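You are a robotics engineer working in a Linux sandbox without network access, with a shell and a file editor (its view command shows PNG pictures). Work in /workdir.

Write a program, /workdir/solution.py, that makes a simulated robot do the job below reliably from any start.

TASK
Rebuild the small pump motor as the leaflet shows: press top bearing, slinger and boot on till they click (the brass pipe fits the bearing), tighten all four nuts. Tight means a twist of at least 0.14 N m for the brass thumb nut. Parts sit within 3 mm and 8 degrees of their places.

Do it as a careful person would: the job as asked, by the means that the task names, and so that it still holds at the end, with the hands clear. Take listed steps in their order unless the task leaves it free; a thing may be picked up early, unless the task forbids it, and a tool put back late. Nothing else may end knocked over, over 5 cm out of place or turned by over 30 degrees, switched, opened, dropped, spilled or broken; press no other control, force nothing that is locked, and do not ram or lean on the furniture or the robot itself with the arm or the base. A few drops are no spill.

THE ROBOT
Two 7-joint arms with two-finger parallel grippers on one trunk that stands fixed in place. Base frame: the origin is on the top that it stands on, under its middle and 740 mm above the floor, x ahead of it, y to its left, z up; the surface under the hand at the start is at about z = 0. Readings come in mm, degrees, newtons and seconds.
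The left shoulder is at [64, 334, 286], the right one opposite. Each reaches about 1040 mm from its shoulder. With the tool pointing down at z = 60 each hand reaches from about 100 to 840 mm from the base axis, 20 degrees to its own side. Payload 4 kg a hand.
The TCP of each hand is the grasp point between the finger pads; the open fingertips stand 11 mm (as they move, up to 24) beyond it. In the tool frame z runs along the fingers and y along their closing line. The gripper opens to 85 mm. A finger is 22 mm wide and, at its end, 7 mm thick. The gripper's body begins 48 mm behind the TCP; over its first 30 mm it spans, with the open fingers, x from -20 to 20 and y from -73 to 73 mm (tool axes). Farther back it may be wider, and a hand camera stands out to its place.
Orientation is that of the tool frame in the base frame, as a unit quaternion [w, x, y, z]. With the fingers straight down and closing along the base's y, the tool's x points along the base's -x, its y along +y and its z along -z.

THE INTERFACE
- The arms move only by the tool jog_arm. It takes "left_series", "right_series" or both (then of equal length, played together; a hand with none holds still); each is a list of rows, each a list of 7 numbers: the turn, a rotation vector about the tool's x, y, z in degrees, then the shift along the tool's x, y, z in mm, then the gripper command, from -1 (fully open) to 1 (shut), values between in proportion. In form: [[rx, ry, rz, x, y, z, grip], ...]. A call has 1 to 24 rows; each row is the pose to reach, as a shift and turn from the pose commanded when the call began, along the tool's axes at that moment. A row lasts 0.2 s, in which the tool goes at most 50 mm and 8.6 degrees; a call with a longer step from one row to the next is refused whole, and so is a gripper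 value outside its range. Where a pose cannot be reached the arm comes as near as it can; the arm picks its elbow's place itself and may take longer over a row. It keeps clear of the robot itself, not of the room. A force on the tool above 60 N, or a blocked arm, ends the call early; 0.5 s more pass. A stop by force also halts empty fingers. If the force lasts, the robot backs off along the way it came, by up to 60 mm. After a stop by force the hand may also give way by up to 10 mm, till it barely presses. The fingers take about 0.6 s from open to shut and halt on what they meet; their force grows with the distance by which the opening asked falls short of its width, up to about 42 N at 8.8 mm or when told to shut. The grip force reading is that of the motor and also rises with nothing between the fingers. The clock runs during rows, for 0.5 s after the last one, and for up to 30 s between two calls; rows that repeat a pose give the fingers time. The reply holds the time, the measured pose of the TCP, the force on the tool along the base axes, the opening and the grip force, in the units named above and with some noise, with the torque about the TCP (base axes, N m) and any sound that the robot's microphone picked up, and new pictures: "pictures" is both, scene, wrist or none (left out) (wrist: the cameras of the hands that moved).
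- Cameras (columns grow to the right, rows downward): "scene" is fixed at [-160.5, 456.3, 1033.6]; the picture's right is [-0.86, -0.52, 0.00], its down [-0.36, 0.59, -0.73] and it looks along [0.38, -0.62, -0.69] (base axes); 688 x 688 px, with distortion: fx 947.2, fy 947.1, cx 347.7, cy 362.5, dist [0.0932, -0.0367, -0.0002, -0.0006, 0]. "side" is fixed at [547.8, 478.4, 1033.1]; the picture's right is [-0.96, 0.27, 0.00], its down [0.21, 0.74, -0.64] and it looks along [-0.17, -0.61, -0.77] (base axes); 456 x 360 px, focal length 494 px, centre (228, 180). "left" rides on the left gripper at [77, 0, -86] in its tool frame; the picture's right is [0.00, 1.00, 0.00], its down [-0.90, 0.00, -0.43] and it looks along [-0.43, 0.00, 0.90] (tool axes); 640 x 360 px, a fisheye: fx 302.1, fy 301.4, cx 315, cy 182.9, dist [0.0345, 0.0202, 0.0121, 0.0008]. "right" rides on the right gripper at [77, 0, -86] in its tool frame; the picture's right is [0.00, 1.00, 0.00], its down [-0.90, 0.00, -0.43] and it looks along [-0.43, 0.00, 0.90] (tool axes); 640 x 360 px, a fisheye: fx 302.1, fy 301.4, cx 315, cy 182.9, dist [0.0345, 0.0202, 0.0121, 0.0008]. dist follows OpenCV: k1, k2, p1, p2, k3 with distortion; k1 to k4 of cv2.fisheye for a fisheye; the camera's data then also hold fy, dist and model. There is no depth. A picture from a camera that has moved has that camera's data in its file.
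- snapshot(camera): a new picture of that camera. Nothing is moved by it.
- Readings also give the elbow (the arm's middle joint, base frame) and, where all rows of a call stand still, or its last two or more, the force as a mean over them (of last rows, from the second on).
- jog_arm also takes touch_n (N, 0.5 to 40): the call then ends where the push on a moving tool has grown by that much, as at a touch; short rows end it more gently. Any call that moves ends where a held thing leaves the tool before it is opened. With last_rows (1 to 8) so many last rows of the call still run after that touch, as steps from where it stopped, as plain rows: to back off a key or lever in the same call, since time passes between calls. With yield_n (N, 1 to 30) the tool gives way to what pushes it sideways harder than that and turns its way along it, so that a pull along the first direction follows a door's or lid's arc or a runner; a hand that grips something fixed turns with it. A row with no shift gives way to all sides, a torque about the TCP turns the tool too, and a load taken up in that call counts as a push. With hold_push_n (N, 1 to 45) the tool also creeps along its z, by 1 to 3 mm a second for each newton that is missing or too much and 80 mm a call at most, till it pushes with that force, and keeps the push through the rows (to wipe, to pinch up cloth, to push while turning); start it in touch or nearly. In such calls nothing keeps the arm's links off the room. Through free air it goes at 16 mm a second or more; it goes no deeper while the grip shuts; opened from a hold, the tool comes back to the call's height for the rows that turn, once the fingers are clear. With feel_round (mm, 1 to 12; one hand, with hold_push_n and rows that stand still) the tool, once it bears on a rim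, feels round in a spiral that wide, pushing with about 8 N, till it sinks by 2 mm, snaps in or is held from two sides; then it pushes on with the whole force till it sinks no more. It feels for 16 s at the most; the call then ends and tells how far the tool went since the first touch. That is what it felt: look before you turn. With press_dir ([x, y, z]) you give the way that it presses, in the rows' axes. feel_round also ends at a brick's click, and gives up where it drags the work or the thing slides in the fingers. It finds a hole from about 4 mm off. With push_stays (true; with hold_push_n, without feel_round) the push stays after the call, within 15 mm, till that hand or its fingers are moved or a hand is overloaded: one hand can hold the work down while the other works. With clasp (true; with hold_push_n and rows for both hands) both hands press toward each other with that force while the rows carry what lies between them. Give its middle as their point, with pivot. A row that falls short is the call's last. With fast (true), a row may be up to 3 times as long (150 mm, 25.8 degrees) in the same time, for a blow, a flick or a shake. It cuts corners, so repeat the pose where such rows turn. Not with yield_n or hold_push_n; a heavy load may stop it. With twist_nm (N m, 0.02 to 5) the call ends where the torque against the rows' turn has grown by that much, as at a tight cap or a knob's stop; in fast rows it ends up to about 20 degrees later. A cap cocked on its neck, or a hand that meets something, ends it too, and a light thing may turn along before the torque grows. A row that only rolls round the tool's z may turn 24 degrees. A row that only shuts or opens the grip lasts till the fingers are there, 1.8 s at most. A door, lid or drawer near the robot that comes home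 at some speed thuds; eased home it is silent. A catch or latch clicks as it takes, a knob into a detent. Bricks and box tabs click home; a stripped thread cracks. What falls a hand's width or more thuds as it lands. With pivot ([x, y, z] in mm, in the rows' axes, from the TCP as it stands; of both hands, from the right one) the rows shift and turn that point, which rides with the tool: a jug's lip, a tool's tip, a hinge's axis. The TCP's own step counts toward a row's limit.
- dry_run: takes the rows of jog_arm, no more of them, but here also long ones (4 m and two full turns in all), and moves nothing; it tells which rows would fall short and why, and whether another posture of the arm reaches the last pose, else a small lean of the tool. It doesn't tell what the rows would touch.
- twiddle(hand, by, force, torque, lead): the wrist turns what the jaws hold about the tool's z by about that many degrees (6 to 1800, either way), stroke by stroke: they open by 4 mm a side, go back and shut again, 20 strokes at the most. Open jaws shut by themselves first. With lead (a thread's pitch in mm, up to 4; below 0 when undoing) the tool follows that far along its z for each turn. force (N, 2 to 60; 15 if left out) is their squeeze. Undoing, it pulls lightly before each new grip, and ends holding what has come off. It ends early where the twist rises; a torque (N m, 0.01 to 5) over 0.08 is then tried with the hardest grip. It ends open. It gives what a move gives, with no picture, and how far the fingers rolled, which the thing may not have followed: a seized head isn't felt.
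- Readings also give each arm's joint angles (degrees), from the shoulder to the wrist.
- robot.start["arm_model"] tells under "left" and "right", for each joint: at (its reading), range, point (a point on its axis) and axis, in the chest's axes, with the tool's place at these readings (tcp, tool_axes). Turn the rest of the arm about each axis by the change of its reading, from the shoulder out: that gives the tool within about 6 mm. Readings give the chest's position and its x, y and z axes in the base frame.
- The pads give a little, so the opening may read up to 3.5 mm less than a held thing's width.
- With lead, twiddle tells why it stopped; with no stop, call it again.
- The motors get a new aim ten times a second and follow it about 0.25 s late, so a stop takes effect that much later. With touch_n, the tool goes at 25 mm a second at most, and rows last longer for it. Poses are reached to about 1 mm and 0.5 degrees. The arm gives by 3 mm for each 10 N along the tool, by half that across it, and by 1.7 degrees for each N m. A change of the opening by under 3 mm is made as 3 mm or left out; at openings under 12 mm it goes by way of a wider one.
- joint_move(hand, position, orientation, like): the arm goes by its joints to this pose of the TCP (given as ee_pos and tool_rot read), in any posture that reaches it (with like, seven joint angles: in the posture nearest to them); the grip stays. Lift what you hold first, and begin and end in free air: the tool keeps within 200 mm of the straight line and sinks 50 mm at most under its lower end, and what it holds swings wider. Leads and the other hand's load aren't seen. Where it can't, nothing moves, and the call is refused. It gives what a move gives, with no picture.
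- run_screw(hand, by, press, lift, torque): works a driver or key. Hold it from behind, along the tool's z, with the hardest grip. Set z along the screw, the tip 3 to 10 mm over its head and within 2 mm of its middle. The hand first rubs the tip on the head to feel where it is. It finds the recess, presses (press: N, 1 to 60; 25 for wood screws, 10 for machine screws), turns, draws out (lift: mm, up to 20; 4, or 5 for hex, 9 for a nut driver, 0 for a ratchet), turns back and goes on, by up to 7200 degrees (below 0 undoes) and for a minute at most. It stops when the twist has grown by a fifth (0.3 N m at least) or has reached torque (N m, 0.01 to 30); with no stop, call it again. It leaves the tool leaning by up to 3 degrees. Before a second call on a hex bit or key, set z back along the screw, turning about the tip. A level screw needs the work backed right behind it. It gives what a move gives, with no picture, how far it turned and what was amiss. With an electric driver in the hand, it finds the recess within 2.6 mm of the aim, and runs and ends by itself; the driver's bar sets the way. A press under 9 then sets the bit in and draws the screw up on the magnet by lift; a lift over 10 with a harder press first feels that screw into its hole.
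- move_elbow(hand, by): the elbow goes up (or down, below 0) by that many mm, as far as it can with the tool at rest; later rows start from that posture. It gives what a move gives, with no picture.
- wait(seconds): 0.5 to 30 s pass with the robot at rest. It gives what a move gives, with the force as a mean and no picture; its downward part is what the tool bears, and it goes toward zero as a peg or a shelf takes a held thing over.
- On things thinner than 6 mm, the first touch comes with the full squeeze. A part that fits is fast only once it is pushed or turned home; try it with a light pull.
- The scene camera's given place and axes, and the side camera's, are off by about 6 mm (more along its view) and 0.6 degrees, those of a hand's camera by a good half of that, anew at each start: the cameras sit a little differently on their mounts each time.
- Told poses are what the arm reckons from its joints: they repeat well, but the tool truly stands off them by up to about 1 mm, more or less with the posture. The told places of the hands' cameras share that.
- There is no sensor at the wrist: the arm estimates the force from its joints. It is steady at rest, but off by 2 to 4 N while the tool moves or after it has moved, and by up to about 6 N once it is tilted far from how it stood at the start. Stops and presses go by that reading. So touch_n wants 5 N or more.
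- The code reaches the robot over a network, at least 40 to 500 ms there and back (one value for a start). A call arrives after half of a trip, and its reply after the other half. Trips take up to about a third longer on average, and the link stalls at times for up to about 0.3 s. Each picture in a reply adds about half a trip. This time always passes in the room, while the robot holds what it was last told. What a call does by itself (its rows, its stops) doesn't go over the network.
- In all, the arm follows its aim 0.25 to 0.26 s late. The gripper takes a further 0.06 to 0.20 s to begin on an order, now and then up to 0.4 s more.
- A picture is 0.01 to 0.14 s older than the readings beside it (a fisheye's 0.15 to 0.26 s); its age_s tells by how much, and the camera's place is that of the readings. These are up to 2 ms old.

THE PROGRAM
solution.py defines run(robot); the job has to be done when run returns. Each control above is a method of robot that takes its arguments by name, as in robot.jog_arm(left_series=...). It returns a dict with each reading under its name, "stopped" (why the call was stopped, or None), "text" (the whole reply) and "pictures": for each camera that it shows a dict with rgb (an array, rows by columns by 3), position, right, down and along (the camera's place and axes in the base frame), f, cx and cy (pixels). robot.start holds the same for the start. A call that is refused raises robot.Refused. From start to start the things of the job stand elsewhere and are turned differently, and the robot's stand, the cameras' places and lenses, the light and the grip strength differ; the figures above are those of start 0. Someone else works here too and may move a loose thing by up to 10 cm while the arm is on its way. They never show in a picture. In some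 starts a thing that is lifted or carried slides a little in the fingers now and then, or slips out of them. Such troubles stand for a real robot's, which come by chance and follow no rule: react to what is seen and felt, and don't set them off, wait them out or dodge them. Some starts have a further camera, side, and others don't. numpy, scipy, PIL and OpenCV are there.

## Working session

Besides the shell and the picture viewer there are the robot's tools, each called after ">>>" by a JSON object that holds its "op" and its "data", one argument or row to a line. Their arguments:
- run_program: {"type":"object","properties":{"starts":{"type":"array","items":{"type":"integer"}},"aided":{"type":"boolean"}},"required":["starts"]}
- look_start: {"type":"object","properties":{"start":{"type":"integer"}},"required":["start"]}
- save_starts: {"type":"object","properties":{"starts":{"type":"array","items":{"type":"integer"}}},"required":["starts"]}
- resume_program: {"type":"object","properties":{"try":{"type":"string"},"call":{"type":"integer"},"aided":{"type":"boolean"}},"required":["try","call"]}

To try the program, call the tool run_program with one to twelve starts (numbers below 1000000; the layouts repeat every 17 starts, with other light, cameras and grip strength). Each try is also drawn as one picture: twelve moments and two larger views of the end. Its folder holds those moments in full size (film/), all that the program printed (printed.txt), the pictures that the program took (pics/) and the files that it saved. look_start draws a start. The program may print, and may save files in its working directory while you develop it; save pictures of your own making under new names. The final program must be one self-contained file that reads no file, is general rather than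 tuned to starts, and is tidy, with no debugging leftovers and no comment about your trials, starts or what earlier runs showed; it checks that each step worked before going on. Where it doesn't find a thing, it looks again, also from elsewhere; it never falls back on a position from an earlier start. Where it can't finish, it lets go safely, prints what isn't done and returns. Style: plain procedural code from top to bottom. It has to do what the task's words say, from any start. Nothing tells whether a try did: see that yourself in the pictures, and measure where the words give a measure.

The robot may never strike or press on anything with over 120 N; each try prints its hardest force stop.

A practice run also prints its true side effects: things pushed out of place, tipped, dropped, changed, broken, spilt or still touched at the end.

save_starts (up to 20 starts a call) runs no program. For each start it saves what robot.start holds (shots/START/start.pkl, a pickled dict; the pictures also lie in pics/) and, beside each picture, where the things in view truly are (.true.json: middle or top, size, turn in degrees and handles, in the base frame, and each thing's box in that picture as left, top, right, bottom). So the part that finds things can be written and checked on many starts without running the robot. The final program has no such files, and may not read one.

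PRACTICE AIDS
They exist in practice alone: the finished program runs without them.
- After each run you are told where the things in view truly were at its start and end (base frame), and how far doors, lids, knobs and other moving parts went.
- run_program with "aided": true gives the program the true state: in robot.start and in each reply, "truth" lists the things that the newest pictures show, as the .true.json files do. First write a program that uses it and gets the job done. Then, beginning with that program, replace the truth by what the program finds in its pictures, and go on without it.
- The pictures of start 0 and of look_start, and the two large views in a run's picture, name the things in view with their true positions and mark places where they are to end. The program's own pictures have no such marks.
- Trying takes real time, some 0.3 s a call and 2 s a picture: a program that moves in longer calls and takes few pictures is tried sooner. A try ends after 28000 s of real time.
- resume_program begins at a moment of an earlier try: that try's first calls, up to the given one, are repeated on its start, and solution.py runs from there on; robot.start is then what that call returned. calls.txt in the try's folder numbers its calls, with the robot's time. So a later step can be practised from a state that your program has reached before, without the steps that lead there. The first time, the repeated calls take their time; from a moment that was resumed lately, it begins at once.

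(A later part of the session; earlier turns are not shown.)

```bash
cd /workdir && cat dev/src/10_head.py dev/src/12_dbg.py dev/src/15_parts.py dev/src/20_geom.py dev/src/25_hand.py
```

```text
"""Rebuilds the small pump motor on its jig, in the order of the leaflet.

The right hand does the work and finds everything with its own camera; the left hand is parked.
Lengths are in mm and angles in degrees. A hand pose is [x, y, z, heading, lean]: the heading is
the direction in which the hand's camera sticks out, the lean tips the wrist toward that side.
"""
import contextlib
import functools
import heapq
import itertools
import math
from collections import Counter
from types import SimpleNamespace

import cv2
import numpy as np
from scipy.spatial.transform import Rotation

# What is known about the robot and the bench while the program runs.
S = SimpleNamespace()

import traceback, time, pickle, base64, zlib
np.set_printoptions(suppress=True, precision=1, linewidth=200)
T0 = time.time(); LOG = open('log.txt', 'w'); CALLS = [0]; PICS = [0]; TAG = ['']
def log(*a):
    print('[%d %.0f/%.0f]' % (CALLS[0], S.reply.get('time_s', 0), time.time() - T0), *[round(float(x), 2) if isinstance(x, (float, np.floating)) else x for x in a], file=LOG, flush=True)
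def note(control, arguments):
    CALLS[0] += 1; r = S.reply
    extra = [k + (': %s' % (v,) if v is not None and v is not True else '') for k, v in r.items() if not k.startswith(('left_', 'right_', 'chest', 'text', 'time_s', 'pictures', 'stopped', 'truth', 'arm_model', 'right joints'))]
    extra += ['TEXT ' + l for l in r.get('text', '').splitlines() if l.strip() and not l.startswith(('left_', 'right_', 'chest', 'time_s', 'right joints', 'left joints', 'stopped')) and not any(l[:12] in e for e in extra)]
    opts = {k: v for k, v in arguments.items() if k not in ('right_series', 'left_series', 'pictures', 'position', 'orientation', 'like', 'hand')}
    if 'right_ee_pos' in r:
        log('   ', control[:5], opts or '', np.r_[tool()[0], here()[3:]], 'w', r['right_width'], 'g%.0f' % r['right_grip_force'], 'F', np.array(r['right_ft_force']), (r['stopped'] or '').replace('the force on the tool changed by as much as was asked','TOUCH').replace('(right hand)','').split('; the commanded')[0], *extra)
    else: log('   ', control, opts, *extra)
    watch_truth()
def keep(picture):
    PICS[0] += 1; tcp, R = tool()
    pickle.dump(dict(picture, tcp=tcp, R=R, width=opening(), tag=TAG[0], mount=S.mount, held=S.held, jig=getattr(S, 'jig', None), jig_yaw=getattr(S, 'jig_yaw', 0), truth=S.reply.get('truth')), open('p%03d.pkl' % PICS[0], 'wb'))
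    log('    picture', PICS[0], TAG[0])
def checkpoint(step, name):
    TAG[0] = str(step)
    pickle.dump({k: v for k, v in vars(S).items() if k not in ('robot', 'reply', 'dbg', 'cams')}, open('state_%s.pkl' % step, 'wb'))
    log('=== step', step, 'after call', CALLS[0], name)
    if step >= LAST: S.heights = None; del STEPS[1:]; raise Done
def restore(steps):
    if STATE:
        vars(S).update(pickle.loads(zlib.decompress(base64.b64decode(STATE)))); del steps[:int(FIRST)]
    return bool(STATE)
SEEN = []
class Done(Exception): pass
def watch_truth():
    for t in S.reply.get('truth') or []:
        c = np.array(t['centre'])
        if S.held and S.held.kind in t['name'] and np.linalg.norm(c - held_foot()) < t['size'][2] / 2 + 25: continue
        if not any(n == t['name'] and np.linalg.norm(c - o) < 2.5 and abs(k - t['tilt']) < 3 for n, o, k in SEEN):
            if sum(n == t['name'] for n, o, k in SEEN) >= max([v for k, v in COUNTS.items() if k in t['name']] + [1]) - ('nut' in t['name']):
                log('    TRUTH', t['name'], t['centre'], 'yaw', t['yaw'], 'tilt', t['tilt'], t['foot_top_z'])
            SEEN.append((t['name'], c, t['tilt']))
def versus_truth():
    tcp, R = tool(); h = S.held
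    for t in S.reply.get('truth') or []:
        mid = tcp + R @ (h.foot + h.axes[:, 2] * t['size'][2] / 2)
        if h.kind in t['name'] and np.linalg.norm(t['centre'] - mid) < 30:
            log('    held truly off by', (t['centre'] - mid) @ R, 'tilt', t['tilt'], 'told tilt', round(math.degrees(math.acos(min(1, (R @ h.axes)[2, 2]))), 1))

# The jig, in its own frame: x points away from its label, z up from the bench.
STUDS = [(35.35, 35.35), (35.35, -35.35), (-35.35, -35.35), (-35.35, 35.35)]
STUD_TOP = 128.8
SHAFT_TOP = 160.
CUP = (0., 80.3)
PITCH = 0.8

# Colours relative to the green mat: the logs of brightness, red over green and blue over green,
# and how far each may stray.
COLOURS = {
    'mat': ((-0.3, 0, 0), (0.7, 0.05, 0.05)),
    'glare': ((0.5, 0.15, 0), (0.25, 0.08, 0.2)),
    'steel': ((-0.2, 0.15, 0.07), (0.7, 0.07, 0.07)),
    'cream': ((0.1, 0.18, 0.03), (0.4, 0.07, 0.07)),
    'black': ((-1.2, 0.09, 0.05), (0.7, 0.15, 0.15)),
    'red': ((-0.6, 1, 0.2), (0.9, 0.5, 0.14)),
    'copper': ((-1.1, 0.75, -0.4), (0.8, 0.3, 0.25)),
    'brass': ((-0.2, 0.27, -0.55), (0.8, 0.15, 0.35)),
    'blue': ((-0.2, -0.33, 0.32), (0.9, 0.2, 0.12)),
    'orange': ((0, 0.58, -0.8), (0.6, 0.25, 0.6)),
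}

# The parts as upright tubes (inner radius, outer radius, foot, top, colour); the first is the plainest.
SHAPES = {
    'spring': [(11.8, 14.5, 2, 5.5, 'steel')],
    'bearing': [(8, 12.4, 0, 9, 'red'), (5, 8, 0, 9, None), (12.4, 15, 0, 9, None)],
    'stator': [(22, 32, 10, 63, 'copper'), (38.3, 41, 0, 80, 'black')],
    'rotor': [(0, 16.9, 48.5, 51, 'steel'), (12.7, 16.9, 48.5, 51, None), (0, 18.3, 21, 48.5, None),
              (0, 4.8, 0, 126, None), (0, 3.5, 126, 138, None)],
    'fan': [(8.8, 30, 8.5, 10.5, 'cream'), (5, 8.8, 0, 28, 'cream'), (8.8, 13, 0, 3, None)],
    'sleeve': [(5.3, 7.8, 0, 12, 'brass')],
    'bell': [(20, 41.3, 4, 12, 'steel'), (6.6, 20, 12, 32, 'steel')],
    'spacer': [(2.9, 7, 0, 10, 'black')],
    'nut': [(2.5, 10.7, 4, 13, 'brass'), (2.5, 6, 0, 4, None)],
    'slinger': [(5, 8.5, 0, 11.4, 'blue'), (8.5, 12.5, 0, 2, 'blue')],
    'capacitor': [(0, 11.5, 54, 55.2, 'cream'), (0, 12.6, 0, 54, None)],
    'boot': [(0, 13.3, 19.8, 21.8, 'orange'), (12.8, 15.5, 0, 19.8, None)],
    'pipe': [(5.6, 10.4, 58, 64, 'brass'), (5.6, 7.6, 0, 58, None)],
}
TERMINALS = (0, 5, 57, 62, 'brass')
EITHER_WAY_UP = ('spring', 'bearing', 'sleeve', 'spacer')
COUNTS = {'bearing': 2, 'spacer': 4, 'nut': 4}

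# Where each part is held: its radius there, the fingertips' height, and the height of what lies under them.
GRIPS = {
    'spring': (14.5, 3, 0), 'bearing': (15, 4, 0), 'stator': (41, 56, 0), 'rotor': (5, 102, 49),
    'fan': (8.8, 21.5, 19.5), 'sleeve': (7.8, 3, 0), 'bell': (20, 20, 15), 'spacer': (7, 2.5, 0),
    'nut': (10.7, 4.5, 0), 'slinger': (8.5, 3.5, 2), 'capacitor': (12.5, 36, 0), 'boot': (15.3, 6, 0),
    'pipe': (10.2, 48, 0),
}

# ---------------------------------------------------------------- geometry and cameras

def wrap(angle, period=360):
    return (angle + period / 2) % period - period / 2


def unit(angle):
    return np.array([math.cos(math.radians(angle)), math.sin(math.radians(angle))])


def bearing_of(v):
    return math.degrees(math.atan2(v[1], v[0]))


def turn_about(axis, angle):
    x, y, z = axis
    k = np.array([[0, -z, y], [z, 0, -x], [-y, x, 0]])
    return np.eye(3) + math.sin(math.radians(angle)) * k + (1 - math.cos(math.radians(angle))) * k @ k


def turn_between(axes, other):
    return Rotation.from_matrix(axes.T @ other).as_rotvec(degrees=True)


def spin(angle):
    return turn_about((0, 0, 1), angle)


def tool_axes(heading, lean):
    return spin(heading) @ turn_about((0, 1, 0), lean) @ np.diag([1., -1, -1])


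def disc_grid(radius, step):
    g = np.arange(-round(radius / step), round(radius / step) + 1) * step
    points = np.stack(np.meshgrid(g, g, [0.]), -1).reshape(-1, 3)
    return points[np.linalg.norm(points, axis=1) <= radius + 1e-6]


def project(cam, points):
    """The pixels at which points of the base frame show."""
    v = (np.asarray(points, float) - cam.eye) @ cam.axes.T
    k, r = cam.dist, np.hypot(v[..., 0], v[..., 1]) + 1e-9
    if cam.fisheye:
        t = np.minimum(np.arctan2(r, v[..., 2]), 1.5)
        t2 = t * t
        t = t * (1 + t2 * (k[0] + t2 * (k[1] + t2 * (k[2] + t2 * k[3]))))
    else:
        t = r / np.maximum(v[..., 2], 1e-3)
        t2 = np.minimum(t * t, 1)
        t = t * (1 + t2 * (k[0] + t2 * k[1]))
    return cam.centre + cam.focal * v[..., :2] * (t / r)[..., None]


def sample(image, pixels):
    """The image at these pixels; zero outside of it."""
    flat = np.asarray(pixels, np.float32).reshape(-1, 2)
    padded = np.zeros((-(-len(flat) // 256) * 256 or 256, 2), np.float32)
    padded[:len(flat)] = flat
    values = cv2.remap(image, padded.reshape(-1, 256, 2), None, cv2.INTER_LINEAR)
    return values.reshape(len(padded), -1)[:len(flat)].reshape(pixels.shape[:-1] + image.shape[2:])


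def mounted(cam, mount):
    """The camera with its mount's error (a shift and a turn in its own axes) taken out."""
    out = SimpleNamespace(**vars(cam))
    out.eye = cam.told_eye + mount[:3] @ cam.told_axes
    out.axes = Rotation.from_rotvec(mount[3:6], degrees=True).as_matrix() @ cam.told_axes
    return out


def read_picture(picture):
    """A picture with its camera, its edge directions and its colours relative to the green mat."""
    u, _, vt = np.linalg.svd(np.array([picture['right'], picture['down'], picture['along']], float))
    cam = SimpleNamespace(
        told_eye=np.array(picture['position'], float), told_axes=u @ vt,
        focal=np.array([picture['f'], picture.get('fy', picture['f'])]),
        centre=np.array([picture['cx'], picture['cy']]), dist=picture.get('dist', [0] * 5),
        fisheye=picture.get('model') == 'fisheye',
        likes={}, image=cv2.GaussianBlur(np.asarray(picture['rgb'], np.float32), (0, 0), 0.6))
    cam.rgb = picture['rgb']  #DBG
    cam.clear = np.zeros(cam.image.shape[:2], np.float32)
    cam.clear[3:-3, 3:-3] = 1
    logs = np.log(cam.image + 4)
    cam.image = np.sqrt(128 * cam.image + 500) * 2
    cam.image += cv2.GaussianBlur(cam.image - cam.image.mean(2, keepdims=True), (0, 0), 0.7) * 1.5
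    dx, dy = (cv2.Sobel(cam.image, -1, a, 1 - a, scale=1 / 8) for a in (1, 0))
    cam.tensor = np.dstack([(dx * dx).sum(2), (dx * dy).sum(2), (dy * dy).sum(2)])
    tone = np.dstack([logs[..., 1], logs[..., 0] - logs[..., 1], logs[..., 2] - logs[..., 1]])
    some = tone[::3, ::3].reshape(-1, 3)
    green = some[(some[:, 1] + some[:, 2] < -0.2) & (some[:, 1:].max(1) < -0.02) & (some[:, 0] > 3.8)]
    mat = np.median(green, 0) if len(green) > 200 else np.float32([4.9, -0.16, -0.14])
    cam.tone = np.clip(tone - mat, np.float32([-9, -9, -1.1]), np.float32([9, 1.4, 9]))
    green = np.float32(np.hypot(*cv2.split(cv2.GaussianBlur(cam.tone, (0, 0), 1))[1:]) < 0.07)
    shade, weight = (cv2.GaussianBlur(image, (0, 0), 14) for image in (green * cam.tone[..., 0], green))
    cam.tone[..., 0] -= np.minimum(0.8 * shade / (weight + 0.1), 0)
    return mounted(cam, np.zeros(6))


# ---------------------------------------------------------------- the shape of the hand

def fingertip(width):
    """How far the fingertips stand beyond the TCP at this opening."""
    return math.sqrt(57.15 ** 2 - (width / 2 - 5.3) ** 2) - 32.7


def finger_boxes(width):
    """Boxes (x, y and z ranges in the tool frame) round the finger on the +y side."""
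    t, h = fingertip(width), width / 2
    return [(-11, 11, h, h + 7.5, t - 10, t), (-11, 11, h, h + 10, t - 22, t - 10),
            (-11, 11, h, h + 13, t - 38, t - 22), (-20, 20, h - 3, h + 26, t - 50, t - 38),
            (-20, 20, h / 2, h + 31, t - 75, t - 50)]


def box_points(box, step):
    sides = [np.linspace(box[i], box[i + 1], math.ceil((box[i + 1] - box[i]) / step) + 1) for i in (0, 2, 4)]
    return np.stack(np.meshgrid(*sides), -1).reshape(-1, 3)


def blank_out(cam, points):
    """Marks what lies behind these points (a convex body) as unseen."""
    hull = cv2.convexHull(np.clip(project(cam, points), -2000, 2000).round().astype(np.int32))
    cv2.fillConvexPoly(cam.clear, hull, 0)
    cv2.polylines(cam.clear, [hull], True, 0, 2)


def hand_view(picture, tcp, axes, width):
    """A picture of the hand's camera, with the fingers blanked out."""
    cam = mounted(read_picture(picture), S.mount)
    cam.tcp, cam.tool = tcp, axes
    for box in finger_boxes(width):
        for side in (1, -1):
            blank_out(cam, box_points(box, 20) * [1, side, 1] @ axes.T + tcp)
    return cam
```

```bash
cd /workdir && cat dev/src/30_edges.py dev/src/35_jig.py dev/src/40_find.py
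```

```text
# ---------------------------------------------------------------- fitting outlines to edges

def circle(x, y, z, r, count=None):
    """Points on a level circle, each followed by its tangent."""
    count = count or int(np.clip(4 * r, 20, 64))
    a = (np.arange(count) + 0.5) * 2 * np.pi / count
    return np.stack([x + r * np.cos(a), y + r * np.sin(a), z + 0 * a, -np.sin(a), np.cos(a), 0 * a], 1)


def segment(a, b, count):
    a, b = np.array(a, float), np.array(b, float)
    along = a + (b - a) * (np.arange(count)[:, None] + 0.5) / count
    return np.hstack([along, np.tile((b - a) / np.linalg.norm(b - a), (count, 1))])


def flanks(x, y, r, z0, z1, eye):
    """The two upright lines that bound a cylinder as it is seen from the eye."""
    d = eye[:2] - [x, y]
    if np.linalg.norm(d) < r + 20:
        return np.zeros((0, 6))
    half = math.degrees(math.acos(r / np.linalg.norm(d)))
    feet = [[x, y] + r * unit(bearing_of(d) + side * half) for side in (1, -1)]
    return np.vstack([segment([*p, z0], [*p, z1], int((z1 - z0) / 1.6) + 1) for p in feet])


def placed(edges, origin, axes):
    return np.hstack([edges[:, :3] @ axes.T + origin, edges[:, 3:] @ axes.T])


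def hidden(points, eye, tubes, slack=0.35):
    """Which points lie behind tubes (inner radius, outer radius, foot, top) about the z axis."""
    d, out = eye - points, np.zeros(len(points), bool)
    d[d[:, 2] == 0, 2] = 1e-3
    nearest = -(points[:, :2] * d[:, :2]).sum(1) / ((d[:, :2] ** 2).sum(1) + 1e-9)
    for inner, outer, z0, z1 in tubes:
        t0, t1 = np.sort([(z - points[:, 2]) / d[:, 2] for z in (z0 + slack, z1 - slack)], 0).clip(0, 1)
        r = [np.hypot(*(points[:, :2] + t[:, None] * d[:, :2]).T) for t in (t0, t1, np.clip(nearest, t0, t1))]
        out |= (t1 > t0) & (r[2] < outer - slack) & (np.maximum(r[0], r[1]) > (inner + slack if inner else -1))
    return out


def in_view(cam, edges):
    return edges[sample(cam.clear, project(cam, edges[:, :3])) > 0.9]


def pixels_and_normals(cam, edges):
    pixels = project(cam, edges[:, :3])
    t = project(cam, edges[:, :3] + 0.1 * edges[:, 3:]) - pixels
    t /= np.linalg.norm(t, axis=1, keepdims=True) + 1e-9
    return pixels, np.stack([t[:, 1], -t[:, 0]], 1)


def lengths(cam, edges):
    """How much of each piece of an outline is left as the camera sees it slantwise."""
    rays = edges[:, :3] - cam.eye
    return np.linalg.norm(np.cross(rays, edges[:, 3:]), axis=1) / np.linalg.norm(rays, axis=1) + 1e-6


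def shifted(cam, image, points, shifts):
    """The image at these points, for each small shift of them."""
    pixels = project(cam, points)
    slope = np.stack([project(cam, points + e) - pixels for e in np.eye(3)], -1)
    return sample(image, pixels + np.einsum('pij,sj->spi', slope, shifts))


def edge_score(cam, edges, shifts):
    """For each shift of the outline, how well it lies on edges of its own direction (up to 1)."""
    if not len(edges):
        return np.zeros(len(shifts))
    n, t = pixels_and_normals(cam, edges)[1], shifted(cam, cam.tensor, edges[:, :3], shifts)
    across = t[..., 0] * n[:, 0] ** 2 + 2 * t[..., 1] * n[:, 0] * n[:, 1] + t[..., 2] * n[:, 1] ** 2
    g = np.sqrt(np.maximum(across, 0)) - np.sqrt(np.maximum(t[..., 0] + t[..., 2] - across, 0))
    return np.average(g / (np.abs(g) + 12), 1, lengths(cam, edges))


def nearest_edges(cam, pixels, normals, reach):
    """The strongest edge near each pixel along its normal: where it lies, and its weight."""
    s = np.arange(-math.ceil(2 * reach) - 3, math.ceil(2 * reach) + 4) * 0.5
    tangents = np.stack([-normals[:, 1], normals[:, 0]], 1)
    profile = sum(sample(cam.image, (pixels + k * tangents)[:, None] + s[:, None] * normals[:, None])
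                  for k in (-1, 0, 1)) / 3
    g, s = np.linalg.norm(profile[:, 3:] - profile[:, :-3], axis=2), s[2:-3] + 0.25
    peaks = g[:, 1:-1] * (g[:, 1:-1] >= np.maximum(g[:, :-2], g[:, 2:]))
    i, rows = np.argmax(peaks * np.exp(-0.5 * (1.5 * s / reach) ** 2), 1), np.arange(len(g))
    a, b, c = g[rows, i], g[rows, i + 1], g[rows, i + 2]
    offset = s[i] + 0.25 * np.clip((a - c) / np.minimum(a - 2 * b + c, -1e-6), -1, 1)
    return pixels + offset[:, None] * normals, np.clip((peaks[rows, i] - 4) / 16, 0, 1)


def fit_edges(model, start, spread, reaches=(2.5, 2, 1.5), prior=None):
    """Fits model(x), a list of (camera, outline), to the pictures.

    Returns x and the share of the outline that lies on an edge.
    """
    x, spread = np.array(start, float), np.array(spread, float)
    prior = x.copy() if prior is None else np.array(prior, float)
    if sum(len(edges) for _, edges in model(x)) < 8:
        return x, 0.
    for reach in reaches:
        found = []
        for cam, edges in model(x):
            pixels, normals = pixels_and_normals(cam, edges)
            found.append((normals, *nearest_edges(cam, pixels, normals, reach)))

        def misfit(x):
            return np.concatenate([((project(cam, edges[:, :3]) - at) * normals).sum(1)
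                                   for (cam, edges), (normals, at, _) in zip(model(x), found)])

        strength, r0 = np.concatenate([f[2] for f in found]), misfit(x)
        slope = np.stack([(misfit(x + 0.01 * e) - r0) / 0.01 for e in np.eye(len(x))], 1)
        step = np.zeros(len(x))
        for k in range(6):
            w = strength / (1 + ((r0 + slope @ step) / max(0.4, reach / (2 + k))) ** 2)
            normal = slope.T @ (w[:, None] * slope) + np.diag(spread ** -2)
            step = -np.linalg.solve(normal, slope.T @ (w * r0) + (x - prior) / spread ** 2)
        x = x + step
    S.dbg = (model(x), found, np.sqrt(np.diag(np.linalg.inv(normal))))  #DBG
    return x, float(np.mean((np.abs(r0 + slope @ step) < 0.7) & (strength > 0.2)))


# ---------------------------------------------------------------- the jig

def jig_outline(eye):
    """The edges of the bare jig that show from the eye, in the jig's frame."""
    edges = [segment((x, -45, 8), (x, 45, 8), 24) for x in (-64.1, -52.5)]
    edges += [circle(0, 0, 26.9, 15.25), circle(0, 0, 26.9, 19.6)]
    if eye[0] < 65:
        edges.append(segment((65.1, -58, 8), (65.1, 58, 8), 24))
    for side in (1, -1):
        edges.append(segment((-64, 45.1 * side, 8), (-52.5, 45.1 * side, 8), 5))
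        edges += [circle(58 * end, 54 * side, 11.1, 3.85, 10) for end in (1, -1)]
        if eye[1] * side < 62:
            edges.append(segment((-60, 61.8 * side, 8), (60, 61.8 * side, 8), 24))
    edges += [stud_outline(x, y, 70, eye) for x, y in STUDS]
    return np.vstack(edges)


def stud_outline(x, y, foot, eye):
    tip = circle(x, y, STUD_TOP, 2.35, 16)
    away = (tip[:, :2] - [x, y]) @ unit(bearing_of([x, y] - eye[:2])) > 0.3
    return np.vstack([tip[away], flanks(x, y, 2.35, foot, STUD_TOP - 1, eye)])


def rough_jig(cams):
    """Looks for a blue square with a grey middle in green surroundings. Returns its place or None."""
    x, y = np.meshgrid(np.arange(100, 700, 3.), np.arange(-600, 400, 3.), indexing='ij')
    a, b = np.meshgrid(np.arange(-90, 91, 3.), np.arange(-90, 91, 3.))
    r, m = np.hypot(a, b), np.maximum(abs(a), abs(b))
    score = 0
    for cam in cams:
        pixels = project(cam, np.dstack([x, y, 0 * x + 8]))
        tone, seen = sample(cam.tone, pixels), sample(cam.clear, pixels)
        blue = seen * (tone[..., 2] > 0.25) * (tone[..., 2] - tone[..., 1] > 0.35)
        green = seen * (np.abs(tone[..., 1:]).max(2) < 0.1)
        score = score + cv2.filter2D(blue, -1, ((m < 60) & (r > 44)) * 1. - (r < 38) - (m > 70))
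        score = score + cv2.filter2D(green, -1, (m > 70) * 0.15 - (m < 60) * 0.5)
    best = np.unravel_index(score.argmax(), score.shape)
    log('rough jig', x[best], y[best], score[best])
    return np.array([x[best], y[best]]) if score[best] > 500 else None


def calibrate(cams, rough):
    """Fits the camera's mount and the jig's pose to views of the jig. Returns them and the fit's quality."""
    origin, shifts, outlines, found = np.array([*rough, 0]), disc_grid(22, 1), [], []
    for cam in cams:
        flat = jig_outline(cam.eye - origin)
        flat = flat[flat[:, 2] < 12]
        yaws = [np.median([f[1] for f in found])] if found else np.arange(-9, 10, 1.5)
        scores = np.array([edge_score(cam, in_view(cam, placed(flat, origin, spin(a))), shifts) for a in yaws])
        i, j = np.unravel_index(scores.argmax(), scores.shape)
        found.append((origin + shifts[j], yaws[i]))
    slope = np.vstack([np.hstack([np.eye(2), -cam.told_axes[:, :2].T]) for cam in cams])
    guess = np.linalg.solve(slope.T @ slope + np.diag([0, 0, 0.01, 0.01, 0.01]),
                            slope.T @ np.concatenate([f[0][:2] for f in found]))
    origin, axes = np.array([*guess[:2], 0]), spin(found[0][1])
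    for cam in cams:
        cam = mounted(cam, np.array([*guess[2:], 0, 0, 0]))
        edges = in_view(cam, placed(jig_outline((cam.eye - origin) @ axes), origin, axes))
        outlines.append(placed(edges, -origin @ axes, axes.T))

    def model(x):
        return [(mounted(cam, x[:6]), placed(edges, x[6:9], spin(x[9]))) for cam, edges in zip(cams, outlines)]

    start = np.array([*guess[2:], 0, 0, 0, *origin, found[0][1]])
    x, quality = fit_edges(model, start, [4, 4, 4, 0.4, 0.4, 0.4, 9, 9, 0.3, 3], (4, 3, 2.5, 2, 1.5, 1.5),
                           prior=np.r_[np.zeros(6), start[6:]])
    log('calibration', x, quality)
    return x[:6], x[6:9], x[9], quality


# ---------------------------------------------------------------- how parts look

def radius_of(kind):
    return max(tube[1] for tube in SHAPES[kind])


def reach_of(kind):
    return 58 if kind == 'bell' else radius_of(kind)


def height_of(kind):
    return max(tube[3] for tube in SHAPES[kind])


def resting(kind, xy, tilt=0, yaw=0, **more):
    """A part on the bench: its middle is over xy, and its top is tilted toward the yaw."""
    return SimpleNamespace(**{'kind': kind, 'xy': np.array(xy), 'tilt': tilt, 'yaw': yaw, 'tight': False, **more})


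def frame_of(part):
    """The place of a resting part's foot, and its axes."""
    axes = spin(part.yaw) @ turn_about((0, 1, 0), part.tilt)
    low = (rim_points(part.kind) @ axes[2]).min() if part.tilt else 0
    return np.array([*(part.xy - axes[:2, 2] * height_of(part.kind) / 2), S.bench - low]), axes


@functools.lru_cache(None)
def rim_points(kind):
    """Points on the outer rims of a part, in its own frame."""
    rims = [circle(0, 0, z, outer, 24) for _, outer, *ends, _ in SHAPES[kind] for z in ends]
    return np.vstack(rims + [circle(0, 0, 4, reach_of(kind), 24)] * (kind == 'bell'))[:, :3]


def part_outline(kind, eye):
    """The edges of a part that show from the eye, in the part's frame."""
    tubes, height = [tube[:4] for tube in SHAPES[kind]], height_of(kind)
    near, far = (3, 2) if eye[2] > height / 2 else (2, 3)
    side_on = np.hypot(*eye[:2]) > 1.2 * abs(eye[2] - height / 2)
    rims = {(r, tube[near]) for tube in tubes for r in tube[:2] if r}
    rims |= {(tube[1], tube[far]) for tube in tubes if side_on or tube[far] in (0, height) and tube[3] - tube[2] > 8}
    edges = [circle(0, 0, z, r) for r, z in sorted(rims)]
    edges += [flanks(0, 0, outer, z0, z1, eye) for _, outer, z0, z1 in tubes if z1 - z0 > (3 if side_on else 15)]
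    edges = np.vstack(edges)
    return edges[~hidden(edges[:, :3], eye, tubes)]


def outline_in(cam, kind, foot, axes):
    """The edges of a part that the camera sees, in the base frame."""
    return in_view(cam, placed(part_outline(kind, (cam.eye - foot) @ axes), foot, axes))


def likeness(cam, colour):
    """How much each pixel looks like that colour (0 to 1), also where glare has washed it out."""
    def near(middle, spread):
        return 1 / (1 + (((cam.tone - np.float32(middle)) / np.float32(spread)) ** 2).sum(-1) ** 2 / 4)

    if colour not in cam.likes:
        middle, spread = np.array(COLOURS[colour])
        like = near(middle, spread)
        if colour in ('red', 'blue', 'orange', 'brass'):
            pale = 0.35 * middle + 0.65 * np.array([0, 0.15, 0.07])
            like = np.maximum(like, 0.85 * near([0.4, *pale[1:]], [0.4, *np.maximum(0.35 * spread[1:], 0.08)]))
        cam.likes[colour] = np.maximum(like, 0.6 * near(*COLOURS['glare'])) if colour == 'brass' else like
    return cam.likes[colour]


@functools.lru_cache(None)
def skin(tube, grown=0):
    """Points all over a tube that has grown by that much."""
    inner, outer, z0, z1 = np.array(tube[:4]) + [0, grown, -grown, grown]
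    rings = [(inner + share * (outer - inner), z) for share in (0.3, 0.7) for z in (z0, z1)]
    rings += [(outer, z) for z in np.linspace(z0, z1, 2 + int((z1 - z0) / 5))[1:-1]]
    return np.vstack([circle(0, 0, z, r, 16)[:, :3] for r, z in rings])


def colour_score(cam, kind, foot, axes, shifts):
    """For each shift, how well a part has its colours, with the mat all round it and not in its bore."""
    tubes, eye = [tube[:4] for tube in SHAPES[kind]], (cam.eye - foot) @ axes

    def share(points, colour):
        points = in_view(cam, points @ axes.T + foot)
        return shifted(cam, likeness(cam, colour), points, shifts).sum(1) / (len(points) + 1e-6), len(points) ** 0.5

    faces = [share(skin(tube)[~hidden(skin(tube), eye, tubes)], tube[4])
             for tube in SHAPES[kind] + [TERMINALS] * (kind == 'capacitor') if tube[4]]
    halo = np.vstack([skin(tube, 2.5) for tube in tubes])
    halo = halo[~hidden(2 * halo - eye, eye, [(0, *tube[1:]) for tube in tubes], -1.2)]
    score = sum(s * weight for s, weight in faces) / (sum(weight for _, weight in faces) + 1e-6)
    if kind in ('spring', 'bearing'):
        score *= 1 - share(circle(0, 0, 6, tubes[0][0] / 2.5, 8)[:, :3], SHAPES[kind][0][4])[0]
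    return score * (0.3 + 0.7 * share(halo, 'mat')[0])


def match(cams, part, reach, step=0.7, leeway=0.):
    """The part at its best place within reach: how sure that is (0 to 1), and how much of the pictures it explains.

    The leeway is added to the score of its edges, where they may be faint or not yet well placed.
    """
    frame, shifts = frame_of(part), disc_grid(reach, step)
    outlines = [outline_in(cam, part.kind, *frame) for cam in cams]
    edges = np.mean([edge_score(cam, outline, shifts) for cam, outline in zip(cams, outlines)], 0)
    colours = np.mean([colour_score(cam, part.kind, *frame, shifts) for cam in cams], 0)
    scores = (edges + leeway + 0.2 * (part.kind == 'spring')) * colours
    best, length = scores.argmax(), sum(lengths(cam, outline).sum() for cam, outline in zip(cams, outlines))
    return resting(part.kind, part.xy + shifts[best, :2], part.tilt, part.yaw, sure=scores[best], edges=edges[best],
                   merit=scores[best] * length ** 0.4)


# ---------------------------------------------------------------- finding the parts

def view_weight(cam, points):
    """How well the camera sees these points: best from near, from above and clear of the fingers."""
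    d = cam.eye - points
    return sample(cam.clear, project(cam, points)) * (d[..., 2] / (d * d).sum(-1) * 300) ** 4


def best_views(cams, kind, xy, count=4):
    rim = circle(*xy, SHAPES[kind][0][3], SHAPES[kind][0][1], 12)[:, :3]
    weights = [view_weight(cam, rim).min() for cam in cams]
    return [cams[i] for i in np.argsort(weights)[::-1][:count] if weights[i] >= 0.1 * max(weights)]


def examine(cams, kind, xy):
    """Fits a part that stands upright near xy."""
    return match(best_views(cams, kind, xy), resting(kind, xy), 4 + radius_of(kind) / 5)


def ground_grid(low, high, step=2.):
    x, y = np.meshgrid(np.arange(low[0], high[0], step), np.arange(low[1], high[1], step), indexing='ij')
    return np.dstack([x, y, 0 * x + S.bench])


def colour_map(cams, colour, points):
    """How much a grid of points looks like that colour, like the mat and unlike the mat, over all views."""
    total, weight = 0, 0.02
    for cam in cams:
        w, mat = view_weight(cam, points)[..., None] ** 0.5, likeness(cam, 'mat')
        likes = np.dstack([likeness(cam, colour) * (1 - mat), mat, 1 - mat])
        total, weight = total + w * sample(likes, project(cam, points)), weight + w
    return cv2.split(np.float32(total / weight))


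def ring_mean(image, inner, outer):
    g = np.arange(-round(outer / CELL), round(outer / CELL) + 1) * CELL
    ring = np.abs(np.hypot(*np.meshgrid(g, g)) - (inner + outer) / 2) <= (outer - inner) / 2
    return cv2.filter2D(image, -1, ring / ring.sum(), borderType=cv2.BORDER_CONSTANT)


def peaks_of(score, ground, apart, count):
    peaks = np.argwhere((score >= cv2.dilate(score, np.ones((int(apart / CELL) * 2 + 1,) * 2))) & (score > 0.03))
    return [ground[i, j, :2] for i, j in sorted(peaks, key=lambda p: -score[p[0], p[1]])[:count]]


def candidates(cams, kind, ground):
    """The cells of a ground grid where the part's plainest face has its colour, with the mat round it."""
    inner, outer, _, z, colour = SHAPES[kind][0]
    face, mat, _ = colour_map(cams, colour, ground + [0, 0, z])
    around = ring_mean(mat, radius_of(kind) + 2.1, radius_of(kind) + 8)
    return peaks_of(ring_mean(face, inner, outer) * around ** (2 if kind == 'spacer' else 1), ground, 8, 24)


def is_among(part, parts):
    return any(p.kind == part.kind and np.linalg.norm(p.xy - part.xy) < 6 for p in parts)


def find_parts(cams, wanted):
    """The best upright match for each wanted kind of part, so that no two of them overlap."""
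    ground = ground_grid(S.jig[:2] + [-420, -490], S.jig[:2] + [190, 240])
    rivals = {'nut', 'sleeve'} if {'nut', 'sleeve'} & set(wanted) else set()
    matches = [examine(cams, kind, xy) for kind in sorted(set(wanted) | rivals) for xy in candidates(cams, kind, ground)]
    for part in matches:
        part.merit = part.sure + (radius_of(part.kind) > 25)
        if is_among(part, S.let_down):
            part.merit /= 2
    wanted, taken, found = list(wanted), [], []
    for part in sorted(matches, key=lambda p: -p.merit):
        if part.sure < 0.16 or np.abs(part.xy - S.jig[:2]).max() < 62 or any(
                np.linalg.norm(part.xy - p.xy) < radius_of(part.kind) + reach_of(p.kind) - 6 for p in taken):
            continue
        taken.append(part)
        if part.kind in wanted:
            wanted.remove(part.kind)
            found.append(part)
    return found


def make_out(cams, kind, xy):
    """The pose, among all in which a part can rest on the bench near xy, that suits the pictures best."""
    size = np.hypot(radius_of(kind), height_of(kind) / 2)
    step, options = (12 if size < 25 else 8 if size < 50 else 5), []
    for tilt in range(0, 1 if kind == 'spring' else 91 if kind in EITHER_WAY_UP else 181, 30):
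        rough = [match(cams, resting(kind, xy, tilt, yaw), size * 0.7, size / 16, size / 300)
                 for yaw in range(0, 360 if tilt % 180 else 1, step)]
        for part in sorted(rough, key=lambda p: -p.merit)[:6 if tilt == 90 else 2]:
            best = match(cams, part, 1 + size / 12, 0.5)
            for by in (step / 2, step / 2, step / 4, step / 8) if tilt % 180 else ():
                turns = [(0, by), (0, -by)] + [(1.2 * by, 0), (-1.2 * by, 0)] * (tilt != 90)
                near = [match(cams, resting(kind, best.xy, best.tilt + a, best.yaw + b), 2, 0.5) for a, b in turns]
                best = max(near + [best], key=lambda p: p.merit)
            best.merit *= 0.85 if tilt % 90 else 1
            options.append(best)
    S.options = sorted(options, key=lambda p: -p.merit)  #DBG
    return max(options, key=lambda p: p.merit)


def ear_outline(yaw):
    rims = [circle(*(50 * unit(yaw + 45 + 90 * i)), 12, r) for i in range(4) for r in (2.9, 7.3)]
    rims = np.vstack(rims)
    return rims[np.hypot(rims[:, 0], rims[:, 1]) > 46]


def pinpoint(cam, part):
    """Measures a part on the bench from close by. Returns whether it is still about where it was."""
    near = match([cam], part, 4 + radius_of(part.kind) / 5)
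    log('pinpoint', part.kind, near.xy - part.xy, near.sure, near.edges)
    if near.sure < 0.15 and near.edges < 0.45:
        S.let_down.append(part)
        return False
    part.xy = near.xy
    if part.tilt:
        return True
    origin = np.array([*part.xy, S.bench])
    edges = part_outline(part.kind, cam.eye - origin)
    if part.kind == 'bell':
        part.yaw = max(range(90), key=lambda a: edge_score(
            cam, in_view(cam, placed(ear_outline(a), origin, np.eye(3))), disc_grid(1, 1)).max())
        edges = np.vstack([edges, ear_outline(part.yaw)])
    edges = placed(in_view(cam, placed(edges, origin, np.eye(3))), -origin, np.eye(3))
    x, share = fit_edges(lambda x: [(cam, placed(edges, origin + [x[0], x[1], 0], spin(x[2])))], [0, 0, 0],
                         [1, 1, 1 if part.kind == 'bell' else 0.01])
    log('   fit', x, share)
    part.xy, part.yaw = part.xy + x[:2], part.yaw + x[2]
    return True


def nameplate(cams, xy):
    """Which way the stator's nameplate faces, by how much that is in doubt, and how well each side was seen."""
    angles = np.arange(360)
    normals = np.array([[*unit(a), 0] for a in angles])
    foot, contrast, weight = normals * 41.3 + [*xy, S.bench], 0, 1e-6
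    for cam in cams:
        pixels = project(cam, foot + np.array([[[0, 0, z]] for z in (27, 33, 39, 45, 51, 67, 70, 73)]))
        light, d = sample(cam.tone, pixels)[..., 0], cam.eye - foot - [0, 0, 40]
        facing = (d * normals).sum(1) / (d * d).sum(1) * 300
        w = np.maximum(facing - 0.12, 0) ** 2 * sample(cam.clear, pixels).min(0)
        contrast, weight = contrast + w * (np.median(light[:5], 0) - light[5:].mean(0)), weight + w
    seen = np.minimum(weight / 0.02, 1)
    evidence = seen * (np.clip(contrast / weight, 0, 0.6) - 0.3)
    scores = np.array([evidence[np.abs(wrap(angles - a)) <= 42].sum() for a in angles])
    likely = wrap(angles[scores > scores.max() - 0.6] - scores.argmax())
    return scores.argmax() + likely.mean(), np.ptp(likely) + 360 * (scores.max() < 4), seen
```

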